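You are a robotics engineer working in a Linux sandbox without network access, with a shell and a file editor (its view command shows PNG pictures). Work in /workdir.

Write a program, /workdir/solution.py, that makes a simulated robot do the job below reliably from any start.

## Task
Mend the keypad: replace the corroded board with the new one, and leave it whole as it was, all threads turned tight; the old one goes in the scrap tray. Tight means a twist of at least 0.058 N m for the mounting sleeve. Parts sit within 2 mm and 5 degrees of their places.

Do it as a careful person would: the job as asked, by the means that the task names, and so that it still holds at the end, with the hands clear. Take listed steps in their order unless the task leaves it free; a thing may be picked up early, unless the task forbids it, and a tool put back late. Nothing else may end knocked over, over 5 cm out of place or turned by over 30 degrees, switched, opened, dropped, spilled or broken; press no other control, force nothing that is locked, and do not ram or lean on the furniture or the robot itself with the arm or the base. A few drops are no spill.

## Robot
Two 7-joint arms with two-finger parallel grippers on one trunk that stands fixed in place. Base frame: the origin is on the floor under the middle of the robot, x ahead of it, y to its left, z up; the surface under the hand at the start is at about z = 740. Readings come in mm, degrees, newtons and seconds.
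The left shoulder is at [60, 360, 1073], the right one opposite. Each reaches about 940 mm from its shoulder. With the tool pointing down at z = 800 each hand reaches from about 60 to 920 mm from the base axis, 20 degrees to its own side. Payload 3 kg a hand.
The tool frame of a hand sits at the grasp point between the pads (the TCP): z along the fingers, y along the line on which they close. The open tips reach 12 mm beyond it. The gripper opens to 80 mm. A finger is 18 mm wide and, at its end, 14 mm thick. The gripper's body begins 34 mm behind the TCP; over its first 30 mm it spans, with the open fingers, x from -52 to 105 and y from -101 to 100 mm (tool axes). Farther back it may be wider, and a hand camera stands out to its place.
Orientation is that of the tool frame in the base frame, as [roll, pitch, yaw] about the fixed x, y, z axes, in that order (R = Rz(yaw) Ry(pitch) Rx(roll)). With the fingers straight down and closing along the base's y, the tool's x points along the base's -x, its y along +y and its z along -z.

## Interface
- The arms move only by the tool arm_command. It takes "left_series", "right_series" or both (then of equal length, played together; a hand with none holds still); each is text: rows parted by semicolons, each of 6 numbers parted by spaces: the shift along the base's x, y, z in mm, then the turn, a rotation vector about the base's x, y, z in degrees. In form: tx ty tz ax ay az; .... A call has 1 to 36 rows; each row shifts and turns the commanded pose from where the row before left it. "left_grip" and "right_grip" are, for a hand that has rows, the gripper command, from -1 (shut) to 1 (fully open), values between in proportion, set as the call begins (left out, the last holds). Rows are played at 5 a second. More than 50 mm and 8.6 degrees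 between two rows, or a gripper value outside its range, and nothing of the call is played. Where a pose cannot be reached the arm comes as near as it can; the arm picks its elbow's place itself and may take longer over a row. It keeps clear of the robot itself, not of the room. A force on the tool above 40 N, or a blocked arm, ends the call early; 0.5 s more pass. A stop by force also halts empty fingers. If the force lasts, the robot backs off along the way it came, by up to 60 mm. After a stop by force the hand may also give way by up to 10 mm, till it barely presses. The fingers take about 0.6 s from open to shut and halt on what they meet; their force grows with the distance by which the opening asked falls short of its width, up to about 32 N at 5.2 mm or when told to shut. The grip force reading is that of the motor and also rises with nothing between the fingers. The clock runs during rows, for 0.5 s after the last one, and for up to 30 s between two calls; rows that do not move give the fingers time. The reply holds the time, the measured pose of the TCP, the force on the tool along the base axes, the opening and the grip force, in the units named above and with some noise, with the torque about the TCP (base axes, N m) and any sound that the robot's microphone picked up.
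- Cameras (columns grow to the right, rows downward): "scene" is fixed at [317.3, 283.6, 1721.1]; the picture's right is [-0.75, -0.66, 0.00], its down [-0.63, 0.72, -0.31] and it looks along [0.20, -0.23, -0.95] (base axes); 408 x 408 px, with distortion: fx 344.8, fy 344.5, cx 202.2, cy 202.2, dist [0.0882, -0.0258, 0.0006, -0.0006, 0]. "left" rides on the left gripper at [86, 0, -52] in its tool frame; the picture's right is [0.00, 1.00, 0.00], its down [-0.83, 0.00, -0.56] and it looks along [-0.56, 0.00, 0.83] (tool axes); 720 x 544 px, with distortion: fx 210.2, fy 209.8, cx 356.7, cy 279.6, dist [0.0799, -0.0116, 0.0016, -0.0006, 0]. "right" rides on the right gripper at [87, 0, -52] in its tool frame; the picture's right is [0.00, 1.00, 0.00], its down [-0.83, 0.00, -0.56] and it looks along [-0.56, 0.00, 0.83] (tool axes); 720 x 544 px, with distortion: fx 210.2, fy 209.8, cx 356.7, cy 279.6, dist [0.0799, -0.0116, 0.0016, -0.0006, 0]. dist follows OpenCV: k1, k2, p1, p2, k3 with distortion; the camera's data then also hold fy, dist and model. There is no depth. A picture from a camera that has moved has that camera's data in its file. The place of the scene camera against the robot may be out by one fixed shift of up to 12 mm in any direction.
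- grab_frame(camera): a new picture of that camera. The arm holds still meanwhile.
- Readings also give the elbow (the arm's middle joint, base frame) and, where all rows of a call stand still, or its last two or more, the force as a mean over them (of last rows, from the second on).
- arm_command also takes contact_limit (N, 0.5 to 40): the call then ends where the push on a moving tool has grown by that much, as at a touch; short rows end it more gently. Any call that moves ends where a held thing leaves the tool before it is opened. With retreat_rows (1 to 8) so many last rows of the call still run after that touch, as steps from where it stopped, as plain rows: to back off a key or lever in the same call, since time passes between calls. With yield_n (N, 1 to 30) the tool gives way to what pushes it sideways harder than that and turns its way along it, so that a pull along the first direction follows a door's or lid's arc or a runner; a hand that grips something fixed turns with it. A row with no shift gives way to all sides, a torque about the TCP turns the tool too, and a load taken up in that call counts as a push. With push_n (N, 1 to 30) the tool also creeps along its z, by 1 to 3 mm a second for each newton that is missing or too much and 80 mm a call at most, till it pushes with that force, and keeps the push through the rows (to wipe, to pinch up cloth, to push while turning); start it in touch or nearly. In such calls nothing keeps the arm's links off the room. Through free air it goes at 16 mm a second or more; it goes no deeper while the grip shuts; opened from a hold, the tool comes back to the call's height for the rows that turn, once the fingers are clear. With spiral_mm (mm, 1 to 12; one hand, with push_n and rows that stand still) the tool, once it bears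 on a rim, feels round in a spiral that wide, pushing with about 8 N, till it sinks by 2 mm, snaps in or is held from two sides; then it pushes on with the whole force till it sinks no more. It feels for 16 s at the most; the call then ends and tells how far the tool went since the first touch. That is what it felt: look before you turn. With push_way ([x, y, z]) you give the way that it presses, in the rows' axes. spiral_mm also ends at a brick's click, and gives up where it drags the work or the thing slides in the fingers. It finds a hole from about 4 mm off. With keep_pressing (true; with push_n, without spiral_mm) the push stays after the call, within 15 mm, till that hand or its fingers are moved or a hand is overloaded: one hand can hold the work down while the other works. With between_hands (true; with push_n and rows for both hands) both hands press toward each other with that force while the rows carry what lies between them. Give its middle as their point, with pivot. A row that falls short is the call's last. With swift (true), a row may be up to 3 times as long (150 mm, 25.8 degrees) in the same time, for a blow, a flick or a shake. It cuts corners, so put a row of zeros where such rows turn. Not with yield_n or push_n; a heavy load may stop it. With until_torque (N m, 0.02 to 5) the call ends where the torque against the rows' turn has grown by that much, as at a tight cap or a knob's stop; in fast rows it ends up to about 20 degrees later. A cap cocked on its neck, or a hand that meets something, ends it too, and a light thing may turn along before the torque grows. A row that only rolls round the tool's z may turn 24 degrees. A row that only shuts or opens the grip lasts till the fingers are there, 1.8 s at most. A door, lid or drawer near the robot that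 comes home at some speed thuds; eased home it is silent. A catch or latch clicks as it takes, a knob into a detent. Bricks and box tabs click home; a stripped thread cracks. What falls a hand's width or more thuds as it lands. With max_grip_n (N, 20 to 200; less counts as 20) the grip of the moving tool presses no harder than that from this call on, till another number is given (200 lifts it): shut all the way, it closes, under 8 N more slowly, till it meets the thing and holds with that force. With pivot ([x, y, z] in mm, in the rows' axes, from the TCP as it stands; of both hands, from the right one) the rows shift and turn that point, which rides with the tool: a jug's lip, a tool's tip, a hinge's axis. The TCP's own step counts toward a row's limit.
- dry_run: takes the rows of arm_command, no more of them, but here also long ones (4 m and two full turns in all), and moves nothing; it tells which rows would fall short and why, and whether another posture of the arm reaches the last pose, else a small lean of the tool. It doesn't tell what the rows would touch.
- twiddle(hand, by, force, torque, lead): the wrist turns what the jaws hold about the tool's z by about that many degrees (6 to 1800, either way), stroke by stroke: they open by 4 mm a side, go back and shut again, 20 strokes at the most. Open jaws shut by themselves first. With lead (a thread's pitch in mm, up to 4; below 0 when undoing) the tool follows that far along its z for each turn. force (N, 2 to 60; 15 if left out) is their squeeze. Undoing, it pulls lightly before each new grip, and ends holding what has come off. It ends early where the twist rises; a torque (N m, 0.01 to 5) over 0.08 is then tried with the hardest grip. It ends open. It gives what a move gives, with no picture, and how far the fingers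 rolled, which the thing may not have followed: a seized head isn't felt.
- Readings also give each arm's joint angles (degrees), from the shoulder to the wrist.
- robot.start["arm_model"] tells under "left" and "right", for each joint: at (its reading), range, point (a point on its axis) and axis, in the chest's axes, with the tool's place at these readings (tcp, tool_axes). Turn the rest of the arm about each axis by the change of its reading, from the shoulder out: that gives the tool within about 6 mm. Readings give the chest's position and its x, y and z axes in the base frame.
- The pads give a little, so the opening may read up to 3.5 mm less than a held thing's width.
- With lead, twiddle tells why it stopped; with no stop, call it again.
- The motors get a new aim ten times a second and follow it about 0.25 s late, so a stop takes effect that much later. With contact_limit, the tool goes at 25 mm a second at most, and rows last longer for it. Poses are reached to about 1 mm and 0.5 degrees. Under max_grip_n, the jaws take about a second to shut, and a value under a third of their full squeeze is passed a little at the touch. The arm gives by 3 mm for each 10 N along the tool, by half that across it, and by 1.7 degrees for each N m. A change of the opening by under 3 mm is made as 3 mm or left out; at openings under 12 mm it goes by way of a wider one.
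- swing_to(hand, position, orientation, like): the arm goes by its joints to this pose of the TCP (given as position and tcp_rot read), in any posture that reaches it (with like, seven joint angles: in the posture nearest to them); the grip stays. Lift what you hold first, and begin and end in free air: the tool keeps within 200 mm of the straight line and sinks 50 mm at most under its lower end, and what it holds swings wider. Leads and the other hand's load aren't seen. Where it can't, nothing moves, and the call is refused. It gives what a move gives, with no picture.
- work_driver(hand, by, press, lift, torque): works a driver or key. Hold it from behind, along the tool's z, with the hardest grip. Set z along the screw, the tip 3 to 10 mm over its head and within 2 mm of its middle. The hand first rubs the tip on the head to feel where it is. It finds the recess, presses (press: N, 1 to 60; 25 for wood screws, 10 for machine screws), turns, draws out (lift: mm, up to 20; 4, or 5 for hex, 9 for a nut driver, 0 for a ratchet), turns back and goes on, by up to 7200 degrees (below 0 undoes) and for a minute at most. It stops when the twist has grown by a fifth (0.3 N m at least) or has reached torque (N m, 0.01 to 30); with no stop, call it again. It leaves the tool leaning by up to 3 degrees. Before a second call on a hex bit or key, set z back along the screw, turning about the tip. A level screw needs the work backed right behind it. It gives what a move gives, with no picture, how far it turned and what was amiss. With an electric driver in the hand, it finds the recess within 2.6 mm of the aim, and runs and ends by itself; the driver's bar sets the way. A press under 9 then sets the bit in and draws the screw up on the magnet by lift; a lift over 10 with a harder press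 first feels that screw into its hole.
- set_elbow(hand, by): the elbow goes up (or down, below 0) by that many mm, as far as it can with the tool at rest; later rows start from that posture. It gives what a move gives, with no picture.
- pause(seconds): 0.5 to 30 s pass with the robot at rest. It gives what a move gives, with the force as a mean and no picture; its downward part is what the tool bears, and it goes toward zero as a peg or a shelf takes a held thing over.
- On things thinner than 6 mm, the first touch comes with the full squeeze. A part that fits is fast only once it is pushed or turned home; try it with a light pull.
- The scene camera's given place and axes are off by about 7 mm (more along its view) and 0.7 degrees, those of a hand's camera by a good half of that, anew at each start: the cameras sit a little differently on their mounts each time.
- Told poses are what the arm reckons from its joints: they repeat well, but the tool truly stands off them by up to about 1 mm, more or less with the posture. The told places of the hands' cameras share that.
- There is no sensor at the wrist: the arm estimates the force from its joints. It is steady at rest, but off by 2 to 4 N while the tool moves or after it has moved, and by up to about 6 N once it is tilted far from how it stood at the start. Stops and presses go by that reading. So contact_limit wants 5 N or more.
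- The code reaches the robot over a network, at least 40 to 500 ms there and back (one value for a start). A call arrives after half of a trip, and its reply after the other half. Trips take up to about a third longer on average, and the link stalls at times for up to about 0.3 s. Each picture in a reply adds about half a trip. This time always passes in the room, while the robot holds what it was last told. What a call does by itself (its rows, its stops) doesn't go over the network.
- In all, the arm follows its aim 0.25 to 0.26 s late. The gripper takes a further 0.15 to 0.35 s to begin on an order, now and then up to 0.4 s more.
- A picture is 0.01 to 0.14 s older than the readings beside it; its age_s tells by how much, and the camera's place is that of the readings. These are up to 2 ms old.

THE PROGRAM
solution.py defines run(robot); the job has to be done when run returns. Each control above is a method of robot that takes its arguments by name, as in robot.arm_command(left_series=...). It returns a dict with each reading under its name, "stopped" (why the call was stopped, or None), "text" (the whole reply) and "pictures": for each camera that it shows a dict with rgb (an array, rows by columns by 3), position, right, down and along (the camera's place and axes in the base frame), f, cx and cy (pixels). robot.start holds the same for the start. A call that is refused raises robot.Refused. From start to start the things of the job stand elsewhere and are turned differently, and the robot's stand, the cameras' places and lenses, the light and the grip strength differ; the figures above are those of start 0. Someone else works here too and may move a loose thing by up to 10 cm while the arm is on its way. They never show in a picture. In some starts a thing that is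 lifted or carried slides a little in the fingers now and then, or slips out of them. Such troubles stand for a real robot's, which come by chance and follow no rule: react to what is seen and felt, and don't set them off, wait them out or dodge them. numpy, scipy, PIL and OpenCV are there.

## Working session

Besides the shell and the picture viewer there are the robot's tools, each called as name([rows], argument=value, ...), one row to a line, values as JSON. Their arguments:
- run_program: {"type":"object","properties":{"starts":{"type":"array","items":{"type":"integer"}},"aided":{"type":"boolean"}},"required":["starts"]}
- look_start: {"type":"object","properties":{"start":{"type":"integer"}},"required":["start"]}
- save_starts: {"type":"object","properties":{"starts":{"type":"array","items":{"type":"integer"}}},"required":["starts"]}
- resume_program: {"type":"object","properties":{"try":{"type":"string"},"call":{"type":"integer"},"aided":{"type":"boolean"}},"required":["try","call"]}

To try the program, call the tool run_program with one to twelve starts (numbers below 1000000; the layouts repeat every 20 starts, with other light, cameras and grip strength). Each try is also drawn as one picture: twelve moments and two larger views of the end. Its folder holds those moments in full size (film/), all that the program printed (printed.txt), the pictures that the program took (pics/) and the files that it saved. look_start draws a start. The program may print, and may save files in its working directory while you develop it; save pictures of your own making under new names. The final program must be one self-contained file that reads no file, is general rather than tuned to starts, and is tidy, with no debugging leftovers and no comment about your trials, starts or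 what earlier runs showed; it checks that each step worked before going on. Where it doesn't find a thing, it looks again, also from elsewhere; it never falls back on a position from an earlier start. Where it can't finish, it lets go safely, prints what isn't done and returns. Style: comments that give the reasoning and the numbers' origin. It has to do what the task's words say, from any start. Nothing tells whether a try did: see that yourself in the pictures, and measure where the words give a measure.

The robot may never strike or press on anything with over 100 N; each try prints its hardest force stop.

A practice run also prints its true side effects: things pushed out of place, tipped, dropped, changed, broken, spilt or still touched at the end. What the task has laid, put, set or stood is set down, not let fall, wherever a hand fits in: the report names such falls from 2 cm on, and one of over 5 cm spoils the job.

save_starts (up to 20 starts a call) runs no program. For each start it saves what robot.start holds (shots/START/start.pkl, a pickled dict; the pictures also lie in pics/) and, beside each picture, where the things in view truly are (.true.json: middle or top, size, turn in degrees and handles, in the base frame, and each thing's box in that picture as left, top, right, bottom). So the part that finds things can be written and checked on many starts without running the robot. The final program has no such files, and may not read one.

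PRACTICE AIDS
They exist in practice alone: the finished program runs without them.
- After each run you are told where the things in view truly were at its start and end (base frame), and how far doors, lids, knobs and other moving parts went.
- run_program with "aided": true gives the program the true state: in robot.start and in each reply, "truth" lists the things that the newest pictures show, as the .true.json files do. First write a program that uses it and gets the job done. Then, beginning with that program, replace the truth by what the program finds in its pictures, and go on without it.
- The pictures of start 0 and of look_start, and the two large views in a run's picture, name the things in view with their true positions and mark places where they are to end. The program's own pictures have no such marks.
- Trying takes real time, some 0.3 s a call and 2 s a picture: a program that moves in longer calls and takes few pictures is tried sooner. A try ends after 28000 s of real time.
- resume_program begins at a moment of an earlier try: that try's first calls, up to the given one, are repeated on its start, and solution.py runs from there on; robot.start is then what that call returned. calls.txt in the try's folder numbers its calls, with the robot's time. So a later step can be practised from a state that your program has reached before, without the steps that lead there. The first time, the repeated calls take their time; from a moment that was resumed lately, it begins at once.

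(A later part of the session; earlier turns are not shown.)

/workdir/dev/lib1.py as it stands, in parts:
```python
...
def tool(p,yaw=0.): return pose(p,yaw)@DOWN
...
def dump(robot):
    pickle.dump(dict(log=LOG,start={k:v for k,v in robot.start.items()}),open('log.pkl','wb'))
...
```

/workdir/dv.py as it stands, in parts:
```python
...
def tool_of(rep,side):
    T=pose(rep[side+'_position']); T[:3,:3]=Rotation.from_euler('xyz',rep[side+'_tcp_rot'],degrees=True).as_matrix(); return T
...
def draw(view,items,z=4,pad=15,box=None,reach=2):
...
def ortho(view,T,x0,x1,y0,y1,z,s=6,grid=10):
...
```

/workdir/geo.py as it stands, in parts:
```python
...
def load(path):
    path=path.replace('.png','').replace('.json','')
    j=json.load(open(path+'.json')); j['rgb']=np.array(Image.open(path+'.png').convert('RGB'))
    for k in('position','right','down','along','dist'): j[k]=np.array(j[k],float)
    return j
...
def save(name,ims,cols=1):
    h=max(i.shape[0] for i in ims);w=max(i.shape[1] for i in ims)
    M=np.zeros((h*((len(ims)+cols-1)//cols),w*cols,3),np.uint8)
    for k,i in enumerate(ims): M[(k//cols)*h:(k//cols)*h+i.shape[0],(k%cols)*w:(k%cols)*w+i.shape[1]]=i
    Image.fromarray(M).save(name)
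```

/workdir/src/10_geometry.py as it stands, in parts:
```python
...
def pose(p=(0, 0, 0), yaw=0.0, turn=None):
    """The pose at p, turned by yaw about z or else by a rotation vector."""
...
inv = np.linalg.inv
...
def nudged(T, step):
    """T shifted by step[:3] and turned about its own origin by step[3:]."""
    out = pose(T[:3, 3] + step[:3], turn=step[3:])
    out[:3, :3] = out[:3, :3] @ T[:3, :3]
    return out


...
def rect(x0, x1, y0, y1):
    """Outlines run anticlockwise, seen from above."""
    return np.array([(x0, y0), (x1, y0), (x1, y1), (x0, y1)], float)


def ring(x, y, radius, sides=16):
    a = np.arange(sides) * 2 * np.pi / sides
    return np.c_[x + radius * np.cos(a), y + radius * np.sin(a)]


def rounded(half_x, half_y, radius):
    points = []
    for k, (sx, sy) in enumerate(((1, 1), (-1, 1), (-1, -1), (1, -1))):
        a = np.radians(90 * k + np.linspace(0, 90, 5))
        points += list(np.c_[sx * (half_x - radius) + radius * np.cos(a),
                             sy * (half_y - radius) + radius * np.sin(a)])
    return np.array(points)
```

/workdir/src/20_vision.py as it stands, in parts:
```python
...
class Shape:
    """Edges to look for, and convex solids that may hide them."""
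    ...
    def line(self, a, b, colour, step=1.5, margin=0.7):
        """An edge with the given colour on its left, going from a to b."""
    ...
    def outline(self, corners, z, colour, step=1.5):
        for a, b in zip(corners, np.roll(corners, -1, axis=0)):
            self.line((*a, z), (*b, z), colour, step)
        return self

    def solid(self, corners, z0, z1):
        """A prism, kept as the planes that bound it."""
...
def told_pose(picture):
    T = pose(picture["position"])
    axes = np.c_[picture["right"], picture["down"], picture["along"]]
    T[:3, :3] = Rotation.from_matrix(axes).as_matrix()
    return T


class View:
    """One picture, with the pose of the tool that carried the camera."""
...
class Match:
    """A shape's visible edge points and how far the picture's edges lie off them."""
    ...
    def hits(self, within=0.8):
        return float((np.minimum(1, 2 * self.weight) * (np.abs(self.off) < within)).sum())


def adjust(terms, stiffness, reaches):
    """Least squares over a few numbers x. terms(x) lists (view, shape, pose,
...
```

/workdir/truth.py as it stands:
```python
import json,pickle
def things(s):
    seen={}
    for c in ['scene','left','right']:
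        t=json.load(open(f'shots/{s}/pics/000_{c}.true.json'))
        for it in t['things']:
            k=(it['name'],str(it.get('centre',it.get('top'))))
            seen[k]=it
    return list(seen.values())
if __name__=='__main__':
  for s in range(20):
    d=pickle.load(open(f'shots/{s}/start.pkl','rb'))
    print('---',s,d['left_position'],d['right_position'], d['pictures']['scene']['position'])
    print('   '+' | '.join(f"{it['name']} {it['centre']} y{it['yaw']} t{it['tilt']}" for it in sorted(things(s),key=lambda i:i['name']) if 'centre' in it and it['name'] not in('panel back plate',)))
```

View /workdir/pics/a.png

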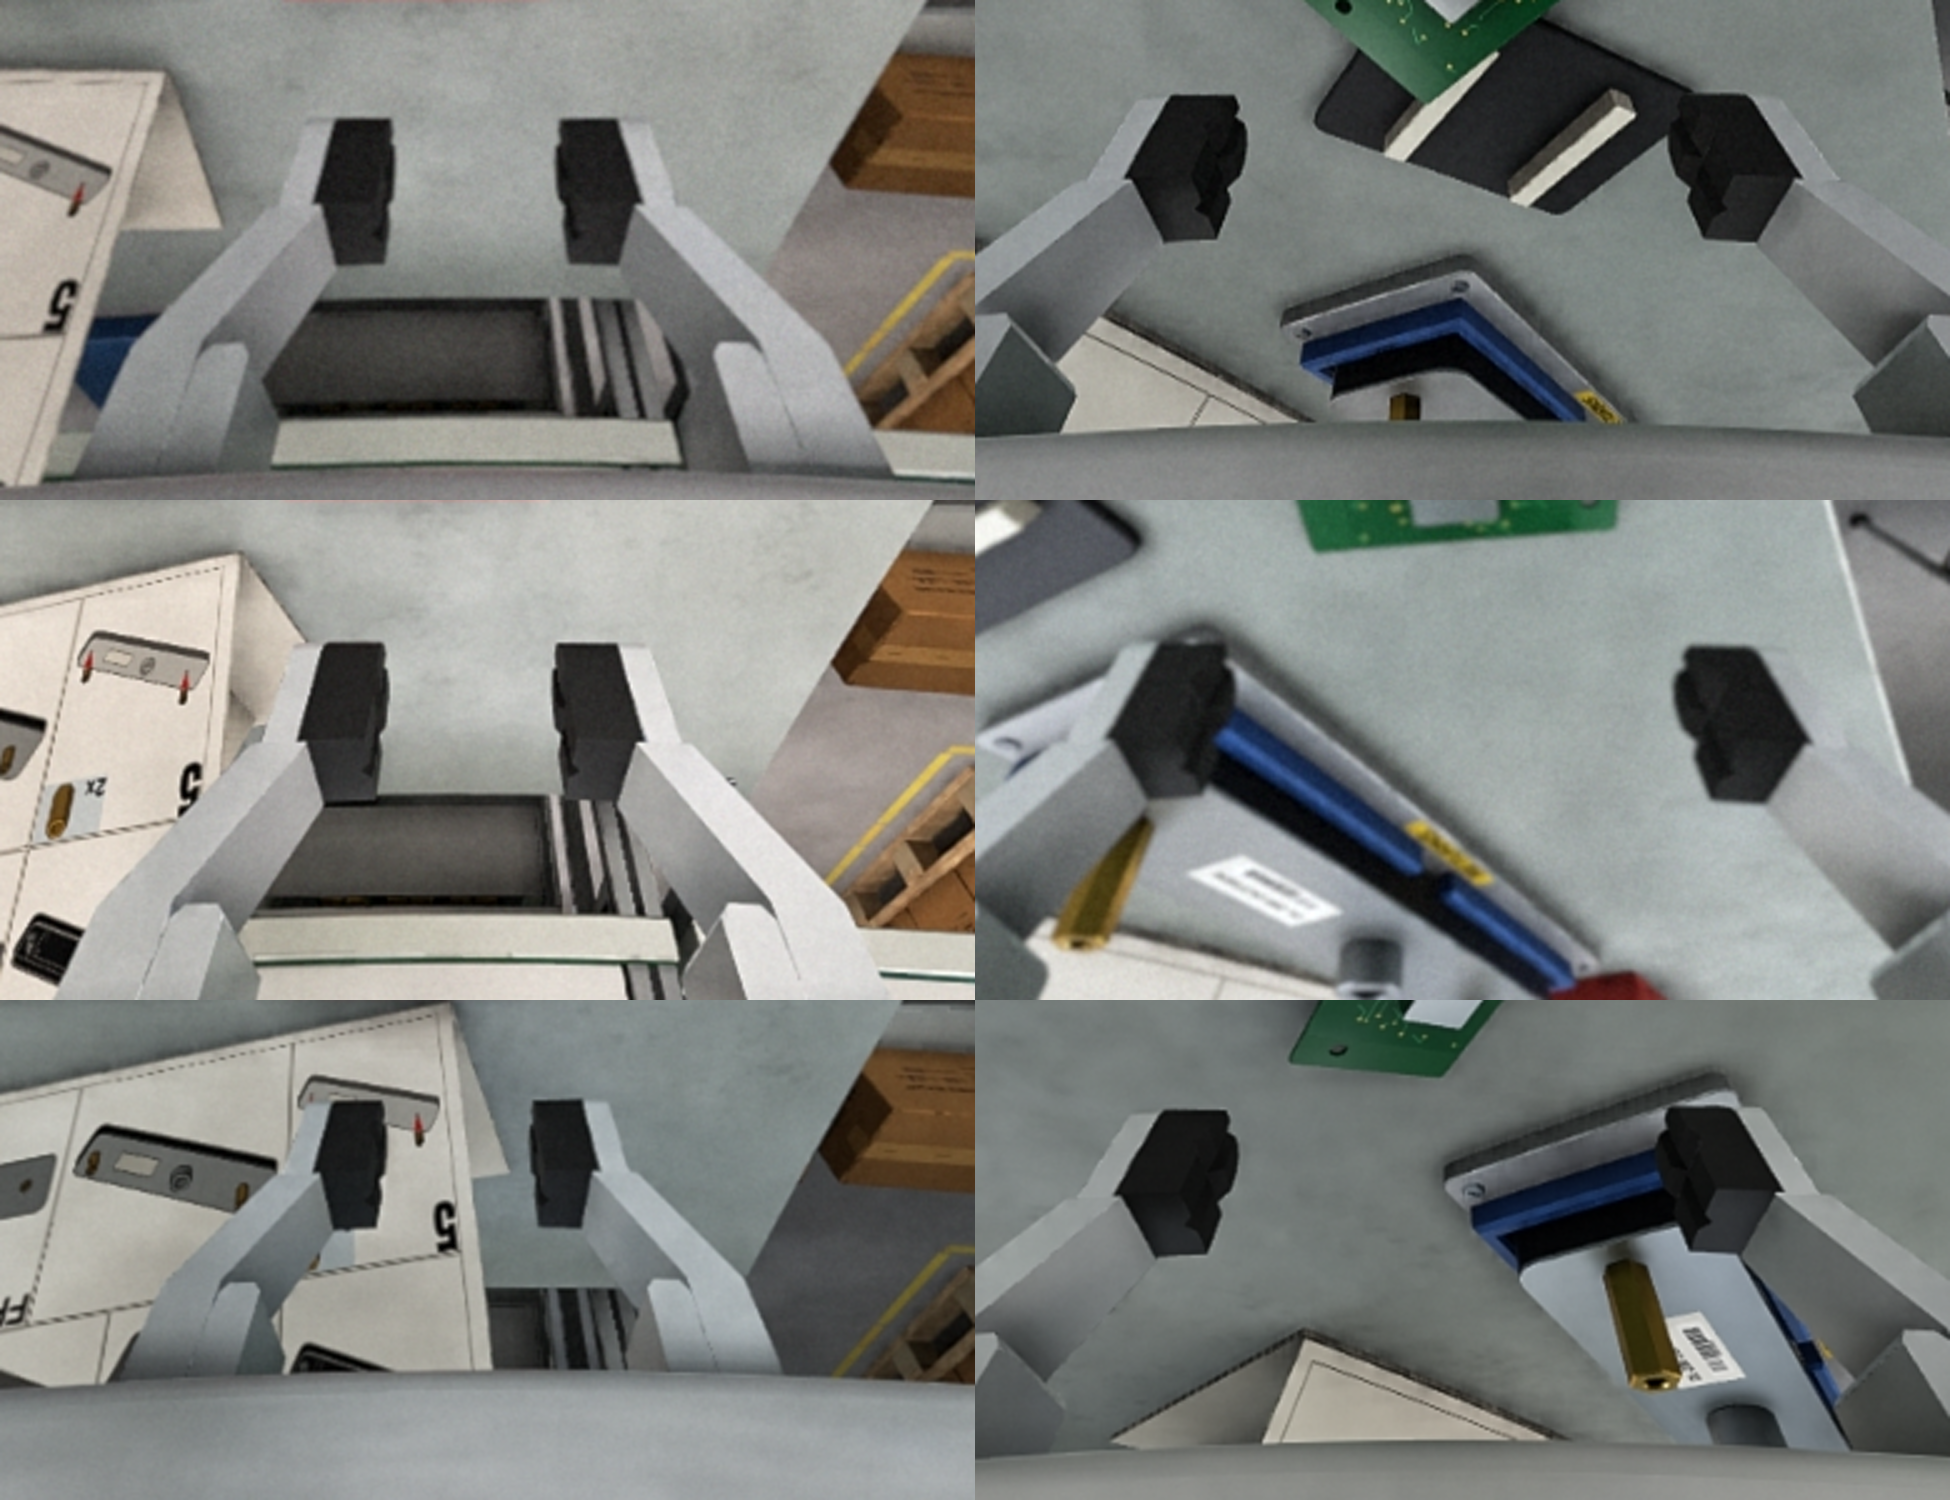

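```bash
cd /workdir && python truth.py | cut -c1-420 | grep -v '^---' | sed 's/mounting sleeve[^|]*|//g; s/\.0//g' | nl -v0 | cut -c1-300
cat > t4.py <<'E'
from dv import *
import time
S=[0,1,2,3,4,5,6,9,10,15,16,19]
def data(s):
    d=pickle.load(open(f'runs/007_start{s}/log.pkl','rb')); st=d['start']
    E={h:Eye(inv(tool_of(st,h))@told_pose(st['pictures'][h])) for h in('left','right')}
    c=[t for t in st['truth'] if t['name']=='returned keypad panel'][0]['centre']
    V={h:[(e['tag'],View(e['pic'],E[h],e['w'])) for e in d['log'] if e['side']==h] for h in E}
    return d,E,V,pose((c[0],c[1],740))
if __name__=='__main__':
  plate=Shape().outline(rounded(36,150,12),29.5,EITHER,3).outline(ring(0,15,8.5),44,DARK).outline(rect(-14,14,-92,-28),29.5,LIGHT)
  for y in (112,-132): plate.outline(ring(0,y,3.4,12),59,DARK,1).solid(ring(0,y,8,6),29,59)
  plate.solid(ring(0,15,15),29,44)
  out={}
  for s in S:
    d,E,V,P=data(s)
    for h in E:
        e=E[h]; m0=e.told; vs=[v for t,v in V[h] if t=='cal']; best=None; t0=time.time()
        for dd in [(0,0,0),(4,0,0),(-4,0,0),(0,4,0),(0,-4,0),(0,0,4),(0,0,-4)]:
            def terms(x):
                M=nudged(m0,x[:6]+np.r_[dd,0,0,0]); return [(v,plate,nudged(P,np.r_[x[6:9],0,0,x[9]]),M,{}) for v in vs]
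            x=adjust(terms,[.1]*3+[1]*3+[1,1,1,3],(10,8,6,4,3,2,2,1.5))
            ms=[]
            for v,sh,T,M,o in terms(x): e.mount=M; ms.append(Match(v,sh,T,2))
            hit=sum(m.hits() for m in ms)/sum(m.count for m in ms)
            x[:3]+=dd
            if best is None or hit>best[0]: best=(hit,x)
            if hit>0.75: break
        print(s,h,'%.2f'%best[0],best[1],'%.1fs'%(time.time()-t0)); out[s,h]=best[1]
  pickle.dump(out,open('dev/cal0.pkl','wb'))
E
python t4.py
```

```text
     0	   keypad leaflet [857, 2, 873] y-93 t0 |   new board [510, -223, 753] y-160 t16 | returned keypad panel [645, 100, 766] y-90 t0 | scrap tray [635, 390, 754] y-90 t0 | spares rest [530, -155, 746] y-60 t0
     1	   keypad leaflet [861, 161, 873] y-103 t0 |   new board [503, -295, 754] y-42 t9 | returned keypad panel [595, 50, 766] y-90 t0 | scrap tray [585, 340, 754] y-90 t0 | spares rest [487, -232, 746] y-78 t0
     2	   keypad leaflet [730, 213, 873] y-95 t0 |   new board [611, -145, 759] y-61 t0 | returned keypad panel [545, 150, 766] y-90 t0 | scrap tray [535, 440, 754] y-90 t0 | spares rest [585, -122, 746] y-95 t0
     3	     new board [486, -88, 746] y156 t0 | returned keypad panel [645, 100, 766] y-90 t0 | scrap tray [635, 390, 754] y-90 t0 | spares rest [615, -165, 746] y-90 t0
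     4	     new board [473, -166, 746] y-140 t0 | returned keypad panel [645, 0, 766] y-90 t0 | scrap tray [635, 290, 754] y-90 t0 | spares rest [615, -265, 746] y-90 t0
     5	   keypad leaflet [858, 129, 873] y-76 t0 |   new board [641, -261, 754] y-149 t18 | returned keypad panel [645, 0, 766] y-90 t0 | scrap tray [635, 290, 754] y-90 t0 | spares rest [655, -307, 746] y-59 t0
     6	   keypad leaflet [817, 32, 873] y-76 t0 |   new board [648, -292, 755] y-60 t18 | returned keypad panel [595, 0, 766] y-90 t0 | scrap tray [585, 290, 754] y-90 t0 | spares rest [694, -294, 746] y-68 t0
     7	   keypad leaflet [780, 119, 873] y-75 t0 |   new board [637, -338, 746] y18 t0 | returned keypad panel [545, 0, 766] y-90 t0 | scrap tray [535, 290, 754] y-90 t0 | spares rest [515, -265, 746] y-90 t0
     8	   keypad leaflet [762, -107, 873] y-76 t0 |   new board [404, -270, 746] y-127 t0 | returned keypad panel [545, 0, 766] y-90 t0 | scrap tray [535, 290, 754] y-90 t0 | spares rest [515, -265, 746] y-90 t0
     9	   keypad leaflet [795, 153, 873] y-92 t0 |   new board [495, -77, 749] y-65 t3 | returned keypad panel [595, 150, 766] y-90 t0 | scrap tray [585, 440, 754] y-90 t0 | spares rest [576, -100, 746] y-120 t0
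    10	   keypad leaflet [711, -96, 873] y-104 t0 |   new board [447, -270, 755] y123 t17 | returned keypad panel [495, 0, 766] y-90 t0 | scrap tray [485, 290, 754] y-90 t0 | spares rest [406, -291, 746] y-63 t0
    11	   keypad leaflet [778, 241, 873] y-95 t0 |   new board [662, -145, 746] y70 t0 | returned keypad panel [595, 150, 766] y-90 t0 | scrap tray [585, 440, 754] y-90 t0 | spares rest [565, -115, 746] y-90 t0
    12	   keypad leaflet [827, -11, 873] y-84 t0 |   new board [660, -212, 746] y-78 t0 | returned keypad panel [545, -100, 766] y-90 t0 | scrap tray [535, 190, 754] y-90 t0 | spares rest [515, -365, 746] y-90 t0
    13	   keypad leaflet [812, 118, 873] y-84 t0 |   new board [396, -85, 746] y-5 t0 | returned keypad panel [545, 100, 766] y-90 t0 | scrap tray [535, 390, 754] y-90 t0 | spares rest [515, -165, 746] y-90 t0
    14	   keypad leaflet [858, 47, 873] y-88 t0 |   new board [799, -295, 746] y-151 t0 | returned keypad panel [645, -50, 766] y-90 t0 | scrap tray [635, 240, 754] y-90 t0 | spares rest [615, -315, 746] y-90 t0
    15	   keypad leaflet [753, 261, 873] y-82 t0 |   new board [518, -146, 754] y23 t10 | returned keypad panel [545, 150, 766] y-90 t0 | scrap tray [535, 440, 754] y-90 t0 | spares rest [575, -145, 746] y-79 t0
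    16	   keypad leaflet [696, -81, 873] y-91 t0 |   new board [346, -298, 749] y131 t3 | returned keypad panel [495, 0, 766] y-90 t0 | scrap tray [485, 290, 754] y-90 t0 | spares rest [340, -199, 746] y-66 t0
    17	   keypad leaflet [791, 221, 873] y-88 t0 |   new board [494, -178, 746] y109 t0 | returned keypad panel [595, 150, 766] y-90 t0 | scrap tray [585, 440, 754] y-90 t0 | spares rest [565, -115, 746] y-90 t0
    18	   keypad leaflet [724, -34, 873] y-95 t0 |   new board [385, -68, 746] y162 t0 | returned keypad panel [545, 0, 766] y-90 t0 | scrap tray [535, 290, 754] y-90 t0 | spares rest [515, -265, 746] y-90 t0
    19	     new board [487, -293, 749] y68 t4 | returned keypad panel [645, 0, 766] y-90 t0 | scrap tray [635, 290, 754] y-90 t0 | spares rest [546, -234, 746] y-115 t0
0 left 0.91 [-1.93 -1.11  1.14 -0.05  0.54  0.22  0.17  0.38 -0.01 -0.09] 0.1s
0 right 0.91 [-5.23 -2.58 -2.49 -0.06 -0.02  0.16 -0.24 -0.73 -0.03 -0.06] 0.1s
1 left 0.94 [-1.25 -2.63  2.24 -0.09 -0.26 -0.05  0.35  0.61  0.02  0.16] 0.1s
1 right 0.86 [ 0.8  -2.15  2.34 -0.14  0.2  -0.42 -0.75 -0.5  -0.    0.25] 0.1s
2 left 0.90 [ 1.87  4.85  0.45  0.06 -0.02 -0.45  0.27 -0.01  0.02  0.08] 0.1s
2 right 0.89 [ 0.79  1.68  0.88 -0.    0.63  0.21  0.15  0.54 -0.01  0.22] 0.1s
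3 left 0.92 [-1.67 -0.79  6.77 -0.1   0.03 -0.22  0.43  0.84  0.08  0.14] 0.1s
3 right 0.83 [-1.18 -2.33  4.6   0.2   0.52 -0.34 -0.39 -0.32  0.08  0.25] 0.1s
4 left 0.94 [ 0.11  1.45 -0.89 -0.2  -0.01 -0.08  0.55 -0.65 -0.    0.03] 0.1s
4 right 0.89 [-0.77  0.52  1.19  0.24 -0.   -0.33 -0.95 -0.04 -0.    0.24] 0.1s
5 left 0.94 [ 5.19  1.56 -8.91 -0.35  0.45 -0.09  0.37  0.08 -0.11  0.31] 0.1s
5 right 0.91 [-2.79 -0.18 -1.7  -0.08  0.23  0.52 -0.59  0.05 -0.02 -0.  ] 0.1s
6 left 0.92 [-1.05  0.63  3.29  0.05  0.3  -0.05 -0.24  0.89  0.01  0.08] 0.1s
6 right 0.90 [-5.57 -2.77 -0.87 -0.08 -0.58 -0.22  0.52  0.46 -0.02  0.36] 0.1s
9 left 0.91 [-0.17 -3.44  1.82 -0.26  0.44 -0.36 -0.2   0.63  0.04  0.18] 0.1s
9 right 0.90 [ 0.69 -1.14 -6.6  -0.35 -0.45 -0.09  0.39 -0.55 -0.06 -0.11] 0.1s
10 left 0.92 [ 0.49  4.    4.54  0.04 -0.29 -0.16  0.26 -0.22  0.05  0.01] 0.1s
10 right 0.87 [-6.96 -1.16  2.26  0.11  0.34 -0.32 -1.46 -0.12  0.05  0.21] 0.1s
15 left 0.93 [ 2.41 -0.56  2.74  0.09 -0.1  -0.    0.11 -0.02  0.03 -0.08] 0.1s
15 right 0.92 [-0.4  -1.83 -4.63 -0.17 -0.01 -0.24  0.44  0.51 -0.04 -0.02] 0.1s
16 left 0.92 [-2.37  3.2  -0.33  0.08 -0.35 -0.23  0.48 -0.34  0.01  0.21] 0.1s
16 right 0.87 [ 6.02  1.13 -5.77  0.13 -0.11  0.26 -1.55 -0.5  -0.05  0.04] 0.1s
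19 left 0.89 [-1.03  4.86  0.99 -0.09  0.55 -0.24  0.06 -1.46  0.01  0.04] 0.1s
19 right 0.89 [-0.55 -3.16 -3.51 -0.15  0.14  0.55 -0.44  0.26 -0.04 -0.13] 0.1s
```

```bash
cd /workdir && cat > t5.py <<'E'
from t4 import *
C=pickle.load(open('dev/cal0.pkl','rb'))
# triangulate by eye: ortho of the pad's camera-side face (tool x=+9) and back face
ims=[]
for s,h in ((0,'right'),(5,'left'),(3,'left')):
    d,E,V,P=data(s); e=E[h]; e.mount=nudged(e.told,C[s,h][:6])
    for tag in ('cal','fing'):
        v=[v for t,v in V[h] if t==tag][0]
        # frame: X=tool z, Y=tool y, Z=-tool x
        F=np.eye(4); F[:3,:3]=np.array([[0,0,-1],[0,1,0],[1,0,0]]); F[1,3]=v.opening/2
        ims.append(ortho(v,v.tool@F,-45,18,-6,36,-8.8,9,5))
save('pics/a.png',ims,3)
E
python t5.py
```

```text
(no output)
```

View /workdir/pics/a.png

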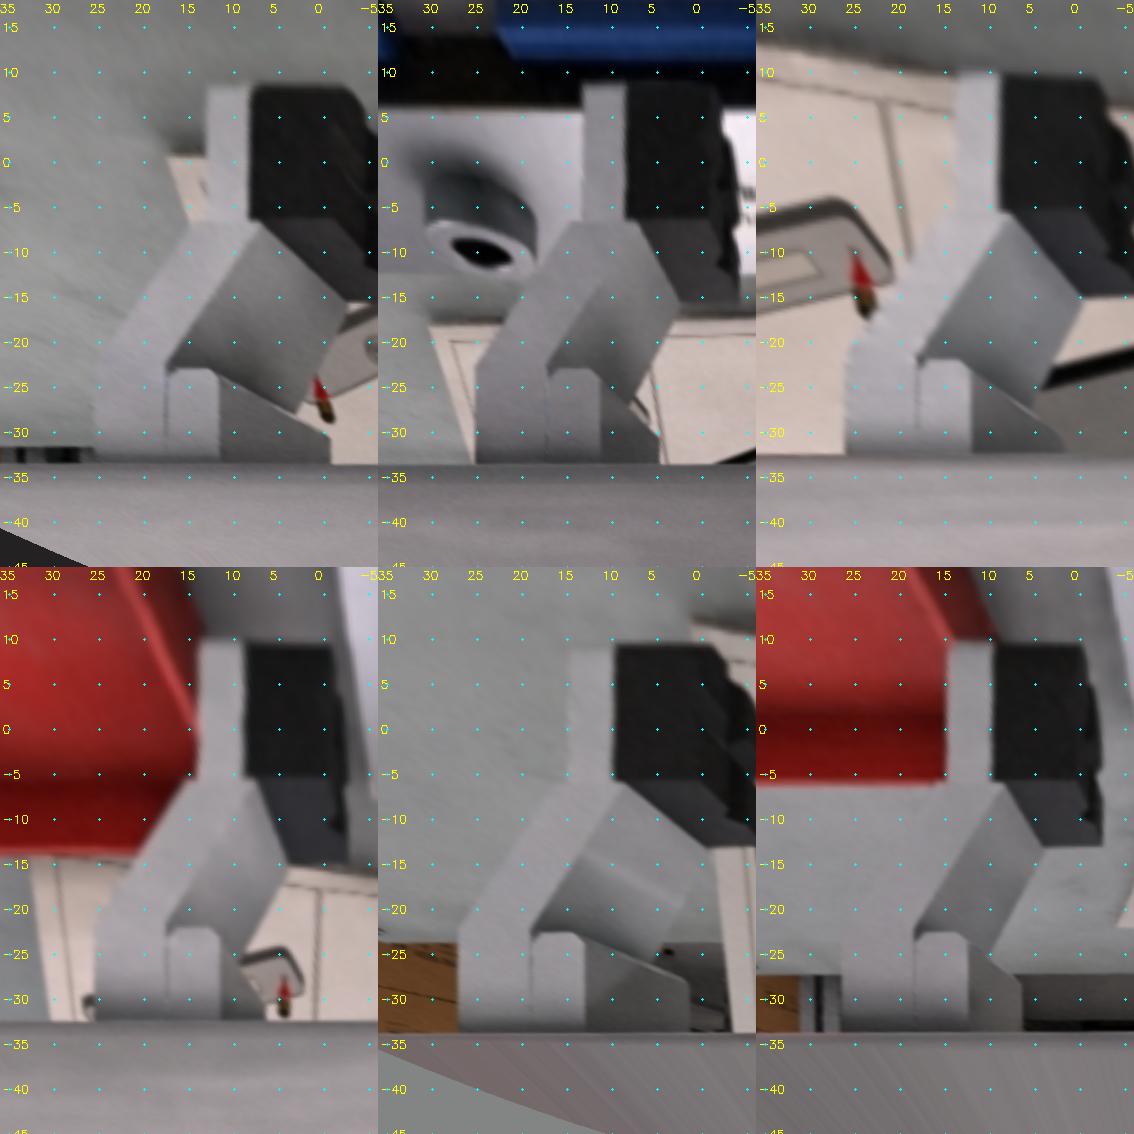

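```bash
cd /workdir && cat > t5.py <<'E'
from t4 import *
C=pickle.load(open('dev/cal0.pkl','rb'))
def pads(w,q):
    hx,zt,zb,t,t2,zb2=q
    s=Shape()
    for k in (1,-1):
        y=lambda d:k*(w/2+d)
        for a,b in (((hx,y(0.5),zt),(hx,y(t),zt)),((hx,y(t),zt),(hx,y(t),zb)),((hx-2,y(t2),zb),(-hx+1,y(t2),zb)),((-hx,y(t2),zb2),(-hx,y(1),zb2))):
            if k<0: a,b=b,a
            s.line(b,a,DARK,1.0)
    return s
q=np.array([8.8,9.2,-6,8.7,8.7,-6.])
D={s:data(s) for s in S}
ims=[]
for s,h in ((0,'right'),(5,'left'),(3,'left')):
    d,E,V,P=D[s]; e=E[h]; e.mount=nudged(e.told,C[s,h][:6])
    for tag in ('cal','fing'):
        v=[v for t,v in V[h] if t==tag][0]
        ims.append(draw(v,[(pads(v.opening,q),v.tool,dict(own=True))],z=3,box=(200,320,520,430)))
save('pics/a.png',ims,2)
E
python t5.py
```

```text
(no output)
```

View /workdir/pics/a.png

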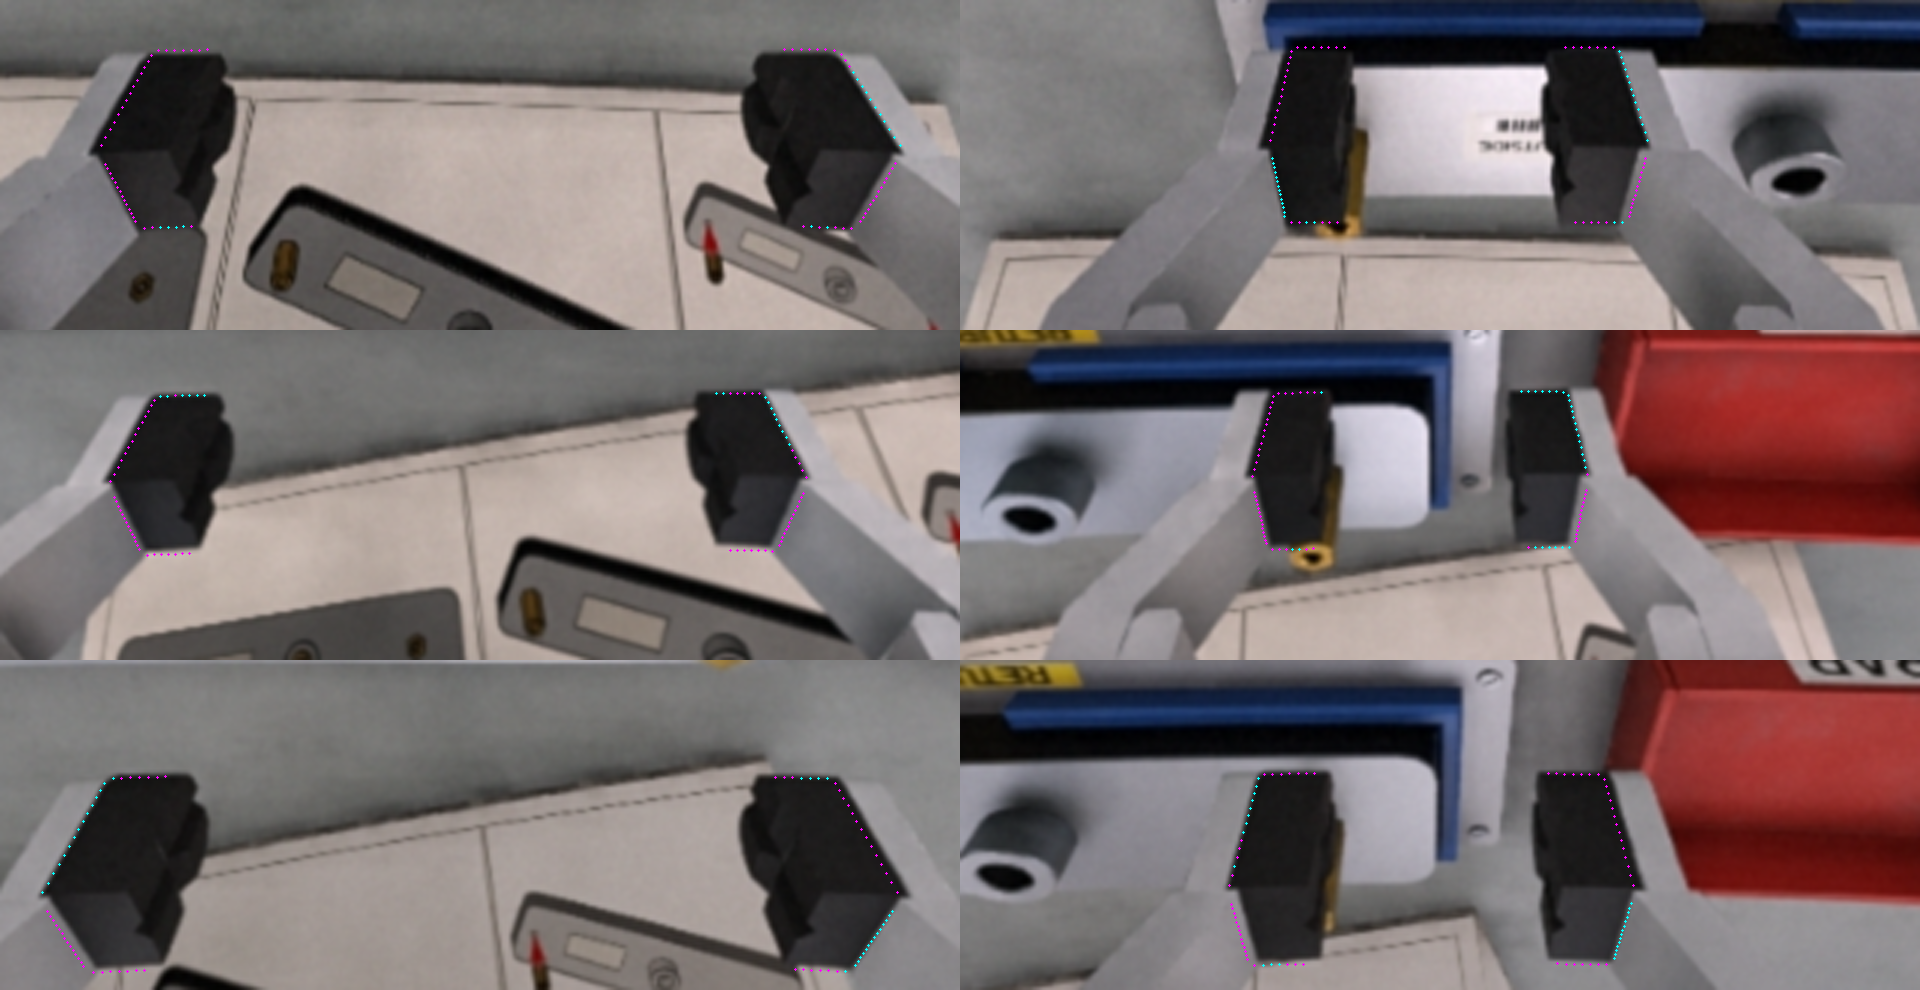

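```bash
cd /workdir && cat > t6.py <<'E'
from t4 import *
C=pickle.load(open('dev/cal0.pkl','rb'))
def pads(w,q):
    hx,zt,zb,t,t2,zb2=q
    s=Shape()
    for k in (1,-1):
        y=lambda d:k*(w/2+d)
        for a,b in (((hx,y(0.5),zt),(hx,y(7.5),zt)),((hx,y(t),8.5),(hx,y(t),-5.5)),((7,y(t2),zb),(-7,y(t2),zb)),((-hx,y(7.5),zb2),(-hx,y(1),zb2))):
            if k<0: a,b=b,a
            s.line(b,a,DARK,1.05)
    return s
plate=Shape().outline(rounded(36,150,12),29.5,EITHER,3).outline(ring(0,15,8.5),44,DARK).outline(rect(-14,14,-92,-28),29.5,LIGHT)
for y in (112,-132): plate.outline(ring(0,y,3.4,12),59,DARK,1).solid(ring(0,y,8,6),29,59)
plate.solid(ring(0,15,15),29,44)
q=np.array([8.8,9.0,-6,8.7,8.2,-6.])
D={s:data(s) for s in S}
def pterms(X):
    def terms(dq):
        o=[]
        for s in S:
            d,E,V,P=D[s]
            for h in E:
                M=nudged(E[h].told,X[s,h][:6])
                for tag in ('cal','fing'):
                    v=[v for t,v in V[h] if t==tag][0]; o.append((v,dq,M))
        return o
    return terms
# pad parameters: residual means per edge with mounts from the panel alone
def resid(X,q):
    R=[]
    for s in S:
        d,E,V,P=D[s]
        for h in E:
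            E[h].mount=nudged(E[h].told,X[s,h][:6]); row=[]
            for tag in ('cal','fing'):
                v=[v for t,v in V[h] if t==tag][0]
                sh=pads(v.opening,q); m=Match(v,sh,v.tool,4,own=True)
                n=len(sh.points)//2; idx=np.r_[[0]*6,[1]*13,[2]*13,[3]*5][:n]
                if m.count!=2*n or len(idx)!=n: print('count',m.count,n,len(idx)); 
                idx=np.r_[idx,idx+4]
                row+=[np.median(m.off[idx==i]) for i in range(8)]
            R.append(row)
    return np.array(R)
R=resid(C,q); print('mean',np.median(R,0)); print('sd  ',R.std(0))
for it in range(3):
    X={}
    for s in S:
        d,E,V,P=D[s]
        for h in E:
            e=E[h]; vs=[v for t,v in V[h] if t=='cal']; pv=[vs[0]]+[v for t,v in V[h] if t=='fing']; x0=C[s,h]
            ps=[pads(v.opening,q) for v in pv]
            def terms(x):
                x=x+x0; M=nudged(e.told,x[:6]); return [(v,plate,nudged(P,np.r_[x[6:9],0,0,x[9]]),M,{}) for v in vs]+[(v,p,v.tool,M,dict(own=True)) for v,p in zip(pv,ps)]
            X[s,h]=x0+adjust(terms,[.1]*3+[.5]*3+[.1,.1,.1,.5],(4,3,2,2,1.5))
    A=np.array(list(X.values())); R=resid(X,q)
    print('mean x',A.mean(0),'\nsd x',A.std(0),'\nchange sd',(A-np.array([C[k] for k in X])).std(0)); print('mean',np.median(R,0)); print('sd  ',R.std(0))
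    m=np.median(R,0).reshape(4,4).mean(0)
    q=q+np.array([0,m[0]*0.45,0,m[1]*0.42,m[2]*0.5,-m[3]*0.45])*1; print(q)
pickle.dump(X,open('dev/cal1.pkl','wb'))
E
python t6.py
```

```text
mean [ 0.8   1.56 -0.14 -0.78  0.89  2.02 -0.29 -1.13  0.75  1.66 -0.73 -0.62 -0.1   2.13 -0.21 -0.8 ]
sd   [0.92 1.33 1.51 1.24 0.89 1.4  1.61 1.2  1.36 1.3  1.51 1.47 1.58 1.21 1.31 1.32]
mean x [-0.74 -0.18 -0.35 -0.06  0.13 -0.17 -0.24  0.04  0.26  0.18] 
sd x [2.86 2.41 3.62 0.17 0.33 0.58 1.04 0.43 0.5  0.52] 
change sd [0.18 0.24 0.51 0.06 0.05 0.47 0.65 0.23 0.49 0.48]
mean [ 0.14  1.21  0.25 -0.14  0.03  1.36  0.15 -0.07 -0.13  1.34 -0.14 -0.09 -0.5   1.52 -0.15 -0.28]
sd   [0.94 1.13 0.87 0.79 0.98 0.89 0.37 0.84 0.75 0.75 0.66 1.03 1.79 0.45 0.25 0.61]
[ 8.8   8.95 -6.    9.27  8.21 -5.93]
mean x [-0.64 -0.19 -0.34 -0.06  0.1  -0.19 -0.32  0.05  0.31  0.2 ] 
sd x [2.87 2.48 3.61 0.17 0.32 0.55 0.99 0.43 0.51 0.49] 
change sd [0.26 0.22 0.45 0.08 0.07 0.44 0.58 0.22 0.5  0.45]
mean [ 0.46  0.05  0.25 -0.13  0.25  0.05  0.18 -0.01 -0.05  0.11 -0.13 -0.05 -1.    0.11 -0.19 -0.21]
sd   [0.78 1.04 0.78 0.63 0.76 0.53 0.4  0.76 0.6  0.68 0.59 1.05 1.12 0.27 0.24 0.38]
[ 8.8   8.91 -6.    9.3   8.23 -5.89]
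mean x [-0.62 -0.18 -0.32 -0.06  0.09 -0.18 -0.31  0.05  0.31  0.19] 
sd x [2.87 2.48 3.62 0.17 0.33 0.54 0.95 0.43 0.52 0.48] 
change sd [0.27 0.22 0.46 0.07 0.07 0.43 0.57 0.22 0.51 0.44]
mean [ 0.62  0.03  0.24  0.    0.43  0.03  0.17  0.06  0.02  0.05 -0.17  0.01 -0.94  0.07 -0.18 -0.14]
sd   [0.75 0.91 0.67 0.61 0.77 0.52 0.39 0.77 0.59 0.6  0.5  1.   1.13 0.27 0.24 0.38]
[ 8.8   8.92 -6.    9.32  8.24 -5.88]
```

```bash
cd /workdir && cat >> t6.py <<'E'
for k,r,a in zip(X,R,A): print('%2d %s'%(k[0],k[1][0]),np.round(r,1),a[6:])
E
python t6.py | tail -24
```

```text
 0 l [-0.6 -0.8  0.2  0.6  1.3  0.1 -0.1 -0.7 -0.1  0.1 -0.1  0.1 -0.8 -0.3 -0.6 -0.7] [-0.38  0.2   0.81 -0.47]
 0 r [ 0.9  0.2 -0.2 -0.3 -0.7 -0.3  0.5  0.7 -0.2 -0.1 -0.4 -0.  -2.8  0.4  0.   0.6] [-1.07 -0.47 -0.2   0.53]
 1 l [-0.3 -0.2  0.7  0.5  1.2  0.1 -0.4 -1.2  0.   0.2  0.2  0.3  0.1  0.  -0.5 -0.4] [-0.32  0.41  0.13 -0.35]
 1 r [ 1.9  0.9  0.3 -0.9  0.  -0.   0.2  0.3  1.1 -0.1 -0.4 -0.6  0.4  0.4 -0.2 -0.1] [-1.66 -0.16  0.02  0.96]
 2 l [-0.4 -0.2  0.7  0.5  1.2  0.3 -0.2 -0.3 -0.3  0.2  0.   0.2 -0.8 -0.2 -0.5 -0.5] [-0.63 -0.27  1.12 -0.49]
 2 r [ 0.6 -0.1  0.   1.5 -0.8 -1.   0.   0.5 -0.2 -0.6 -0.5 -0.3 -1.5 -0.5 -0.6  0.1] [-0.44  0.69  0.99  0.57]
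 3 l [ 0.  -0.   1.4  0.7  1.4  0.  -0.  -0.5  0.4  0.2  0.3  0.4  0.9  0.2 -0.2 -0.1] [ 0.11  0.72  0.39 -0.16]
 3 r [ 1.7  0.4 -0.1 -1.  -0.4 -0.3  0.5  0.1  0.9 -0.4 -0.7 -0.9 -0.2  0.6 -0.  -0.2] [-1.24  0.02  1.07  0.86]
 4 l [ 0.2 -0.2  0.1  0.  -0.  -0.4  0.1  0.1  0.  -0.1 -0.2 -0.1 -1.2  0.1 -0.1  0.3] [ 0.81 -0.54  0.33  0.27]
 4 r [ 1.5  2.   1.7 -0.6  0.3  0.6  1.1  0.2  0.   0.7  0.4 -0.4 -0.2  0.4 -0.1 -0.1] [-1.35  0.08  0.83  0.59]
 5 l [ 0.8  0.2  0.  -0.3 -0.2 -0.4  0.1  0.7  0.2 -0.2 -0.3  1.  -1.6  0.3 -0.1  0.5] [0.78 0.24 0.42 0.61]
 5 r [ 1.2  0.9  0.4 -0.6  0.5  0.8  0.7 -0.2 -0.2  0.5 -0.1 -0.4 -1.8  0.6  0.  -0.4] [-0.78  0.18  0.33  0.21]
 6 l [-0.7 -0.9  0.5  0.7  1.4  0.1 -0.2 -0.7 -0.1  0.2  0.2  0.5  0.2  0.1 -0.1 -0.1] [-1.14  0.56 -0.02 -0.61]
 6 r [-0.1 -0.6  0.1  0.4  0.3 -0.7 -0.4  0.1 -1.2  0.  -0.   0.4 -2.6 -0.  -0.2  0. ] [0.9  0.3  0.31 0.02]
 9 l [-0.7  0.   0.9  0.3  0.9  0.3 -0.1 -0.6  0.1  0.1  0.1  0.  -0.2  0.  -0.4 -0.5] [-0.63  0.5   0.23 -0.18]
 9 r [ 0.6  0.1 -0.1 -0.3 -0.2  0.1  0.4  0.5 -0.7 -0.4 -0.6  3.  -2.8  0.  -0.4  0.1] [-0.14 -0.36 -0.34  0.28]
10 l [ 0.6 -0.   0.3 -0.2  0.5 -0.3  0.6 -2.2  0.2 -0.2 -0.4  0.1  0.7  0.1 -0.1  0.1] [ 0.62 -0.1   0.03  0.26]
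10 r [ 1.7  2.8  2.1 -1.   0.4 -0.   0.2  0.3  0.2  1.8  1.1  3.5 -1.1  0.  -0.6 -0.2] [-1.96  0.29 -0.14  0.69]
15 l [ 0.9  0.2  0.7  0.1  1.3  0.3  0.2 -0.1  0.6  0.1 -0.1 -0.   0.7  0.2 -0.2 -0.3] [0.39 0.07 0.21 0.03]
15 r [ 0.5 -0.   0.1 -0.   0.5  0.1  0.  -0.3 -1.7 -0.1 -0.5  0.2 -2.5 -0.2 -0.5  0.1] [ 0.52  0.49 -0.32 -0.06]
16 l [ 0.7  0.1  0.1 -0.4  0.1 -0.1  0.3  0.   0.5 -0.  -0.2  0.  -1.6  0.5  0.1 -0.3] [ 0.98 -0.24  0.03  0.5 ]
16 r [ 1.2  2.5  2.1  0.1  0.4  0.3  0.2  0.4  0.   1.7  1.2 -0.4 -0.1  0.1 -0.4  0.1] [-2.21 -0.26 -0.    0.55]
19 l [ 0.8 -0.1 -0.1 -0.7 -1.  -0.5  1.3  1.3 -0.  -1.  -0.7 -0.1 -1.6  0.   0.2  0.8] [ 0.88 -1.14  1.66  0.71]
19 r [ 0.1  0.1  0.2  0.2  2.1  1.7  0.2 -1.7 -0.7  0.3 -0.5 -0.6 -1.6  0.2 -0.5 -0.9] [ 0.56 -0.09 -0.44 -0.81]
```

```bash
cd /workdir && cat > t7.py <<'E'
exec(open('t6.py').read().split('R=resid(C,q)')[0])
q=np.array([ 8.8,8.92,-6.,9.32,8.24,-5.88])
for it in range(3):
  X={}
  for s in S:
    d,E,V,P=D[s]
    for h in E:
        e=E[h]; pv=[[v for t,v in V[h] if t=='cal'][0]]+[v for t,v in V[h] if t in('fing','board','tray','over')]; x0=C[s,h][:6]
        ps=[pads(v.opening,q) for v in pv]
        def terms(x):
            x=x+x0; M=nudged(e.told,x[:6]); return [(v,p,v.tool,M,dict(own=True)) for v,p in zip(pv,ps)]
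        X[s,h]=x0+adjust(terms,[.1]*3+[3]*3,(6,4,4,3,3,2,2))
  R=resid(X,q); m=np.median(R,0).reshape(4,4).mean(0); print(m)
  q=q+np.array([0,m[0]*0.45,0,m[1]*0.42,m[2]*0.5,-m[3]*0.45])
print(q)
for k,r in zip(X,R): print('%2d %s'%(k[0],k[1][0]),np.round(r,1),X[k]-C[k][:6])
print(np.mean([X[k]-C[k][:6] for k in X],0),np.std([X[k]-C[k][:6] for k in X],0))
E
python t7.py
```

```text
[-0.13 -0.06 -0.03  0.  ]
[-0.08 -0.04 -0.02  0.01]
[-0.05 -0.04 -0.02  0.01]
[ 8.8   8.8  -6.    9.26  8.21 -5.89]
 0 l [ 0.3 -0.3  0.3  0.2  0.4 -0.1  0.4  0.1  0.3 -0.  -0.1 -0.  -1.  -0.  -0.3 -0.2] [ 0.1  -0.72 -1.03 -0.    0.11 -0.18]
 0 r [ 0.2 -0.1  0.1  0.3  0.1 -0.1  0.1  0.1 -0.2  0.1 -0.2  0.1 -2.3  0.1 -0.2  0.2] [ 0.09  0.53  0.04 -0.    0.13 -0.09]
 1 l [ 0.4 -0.2  0.1 -0.3  0.4 -0.2  0.2 -0.4  0.3 -0.1  0.   0.1 -0.4  0.2 -0.2  0.1] [-0.1  -0.56 -0.26  0.02  0.08  0.11]
 1 r [ 0.9 -0.1  0.1 -0.1  0.4 -0.1  0.2  0.1  0.6 -0.1 -0.3 -0.1  0.4  0.  -0.3 -0.1] [-0.45  0.72 -0.11  0.14  0.1  -0.03]
 2 l [ 0.2 -0.1  0.4 -0.1  0.5 -0.1  0.4  0.4  0.1 -0.  -0.1 -0.1 -1.  -0.1 -0.2 -0. ] [ 0.25 -0.65 -1.09  0.01  0.03  0.05]
 2 r [ 0.6 -0.   0.2  1.8  0.2 -0.1  0.2 -0.2 -0.2 -0.3 -0.5 -0.3 -0.8 -0.1 -0.4 -0.3] [ 0.65  0.32 -0.94 -0.02 -0.03  0.05]
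 3 l [ 0.7 -0.2  0.3 -0.1  1.1 -0.2  0.2 -0.1  0.9  0.  -0.1 -0.1  1.   0.2 -0.2 -0.1] [-0.24 -0.05 -0.24  0.12  0.02  0.2 ]
 3 r [ 0.7 -0.1  0.3 -0.1  0.3 -0.1  0.2 -0.2  0.4 -0.1 -0.2 -0.4  0.   0.1 -0.4 -0.2] [-0.01  0.97 -0.98  0.07 -0.02  0.13]
 4 l [ 0.2 -0.3  0.2  0.2  0.4 -0.1  0.2  0.   0.1  0.  -0.1 -0.1 -1.2  0.1 -0.1  0.3] [ 0.12  0.41 -0.44  0.1   0.06 -0.  ]
 4 r [ 0.6 -0.1  0.2 -0.1  0.3 -0.1  0.2 -0.  -0.8 -0.3 -0.5 -0.  -0.6 -0.1 -0.4 -0.2] [-1.27  0.33 -0.35  0.04  0.05  0.13]
 5 l [ 0.4  0.   0.2  0.1  0.3 -0.1  0.1  0.2  0.   0.  -0.2  1.1 -1.4  0.2 -0.2  0.5] [-0.23  0.72 -0.69  0.09  0.09  0.16]
 5 r [ 0.4 -0.1  0.  -0.   0.3 -0.   0.1 -0.  -0.7  0.1 -0.2  0.1 -1.7  0.1 -0.2  0. ] [-1.02  0.08 -0.31 -0.01  0.12 -0.08]
 6 l [ 0.3 -0.5  0.1  0.2  0.9 -0.3  0.1 -0.   0.4  0.1  0.   0.3  0.1  0.2  0.  -0. ] [-0.01 -0.39 -0.02  0.04  0.07  0.18]
 6 r [ 0.5 -0.2 -0.   0.2  0.3 -0.3 -0.   0.1 -0.7  0.1 -0.1  0.  -2.4  0.3  0.  -0. ] [ 0.3  -0.13 -0.47 -0.02  0.1   0.22]
 9 l [-0.2 -0.1  0.5 -0.1  0.2 -0.1  0.2  0.1  0.3 -0.1 -0.  -0.1 -0.5  0.  -0.3 -0.1] [-0.27 -0.46 -0.24  0.01  0.02  0.07]
 9 r [ 0.4 -0.   0.1 -0.   0.5  0.1  0.   0.1 -0.7 -0.1 -0.4  3.1 -2.5 -0.2 -0.6 -0.1] [-0.08  0.5   0.18  0.04  0.12 -0.01]
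10 l [ 0.3 -0.2  0.4  0.3  1.1 -0.1  0.3 -2.7  0.2 -0.  -0.3  0.2  1.   0.  -0.2 -0. ] [-0.21  0.43 -0.04  0.03  0.08  0.05]
10 r [ 0.6 -0.1  0.3 -0.1  0.3 -0.2  0.2  0.2 -0.8  0.1 -0.3  0.  -1.6  0.1 -0.1 -0.1] [-1.29  0.01  0.49  0.03  0.06  0.01]
15 l [ 0.9 -0.1  0.3  0.1  1.  -0.1  0.2  0.2  0.6  0.  -0.2  0.1  0.7 -0.  -0.3  0.3] [-0.75  0.03 -0.24  0.08  0.07 -0.09]
15 r [ 0.6 -0.1  0.1 -0.   0.4 -0.1  0.1 -0.  -1.6 -0.2 -0.6  0.3 -2.6 -0.2 -0.5  0.4] [-0.32 -0.24  0.1  -0.02  0.13 -0.1 ]
16 l [ 0.3 -0.2  0.1  0.1  0.3 -0.2  0.2  0.   0.3  0.1 -0.   0.3 -1.6  0.3 -0.1 -0.2] [-0.63  0.74 -0.09  0.16  0.06  0.11]
16 r [ 0.4 -0.   0.   0.7  0.4  0.   0.1  0.3 -0.6  0.1 -0.2 -0.1 -0.5  0.2 -0.1 -0. ] [-1.4   0.01  0.33  0.09  0.15 -0.04]
19 l [ 0.3  0.   0.4 -0.1  0.3  0.   0.5  0.1  0.  -0.4 -0.4  0.1 -0.9 -0.2 -0.3 -0.1] [ 0.25  0.8  -1.68 -0.01  0.04 -0.01]
19 r [ 0.3 -0.1  0.1  0.1  0.2  0.   0.1 -0.  -0.9 -0.1 -0.3 -0.2 -2.3 -0.2 -0.6  0.4] [-1.07 -0.54  0.16  0.08  0.1  -0.06]
[-0.32  0.12 -0.33  0.04  0.07  0.03] [0.55 0.5  0.5  0.05 0.04 0.1 ]
```

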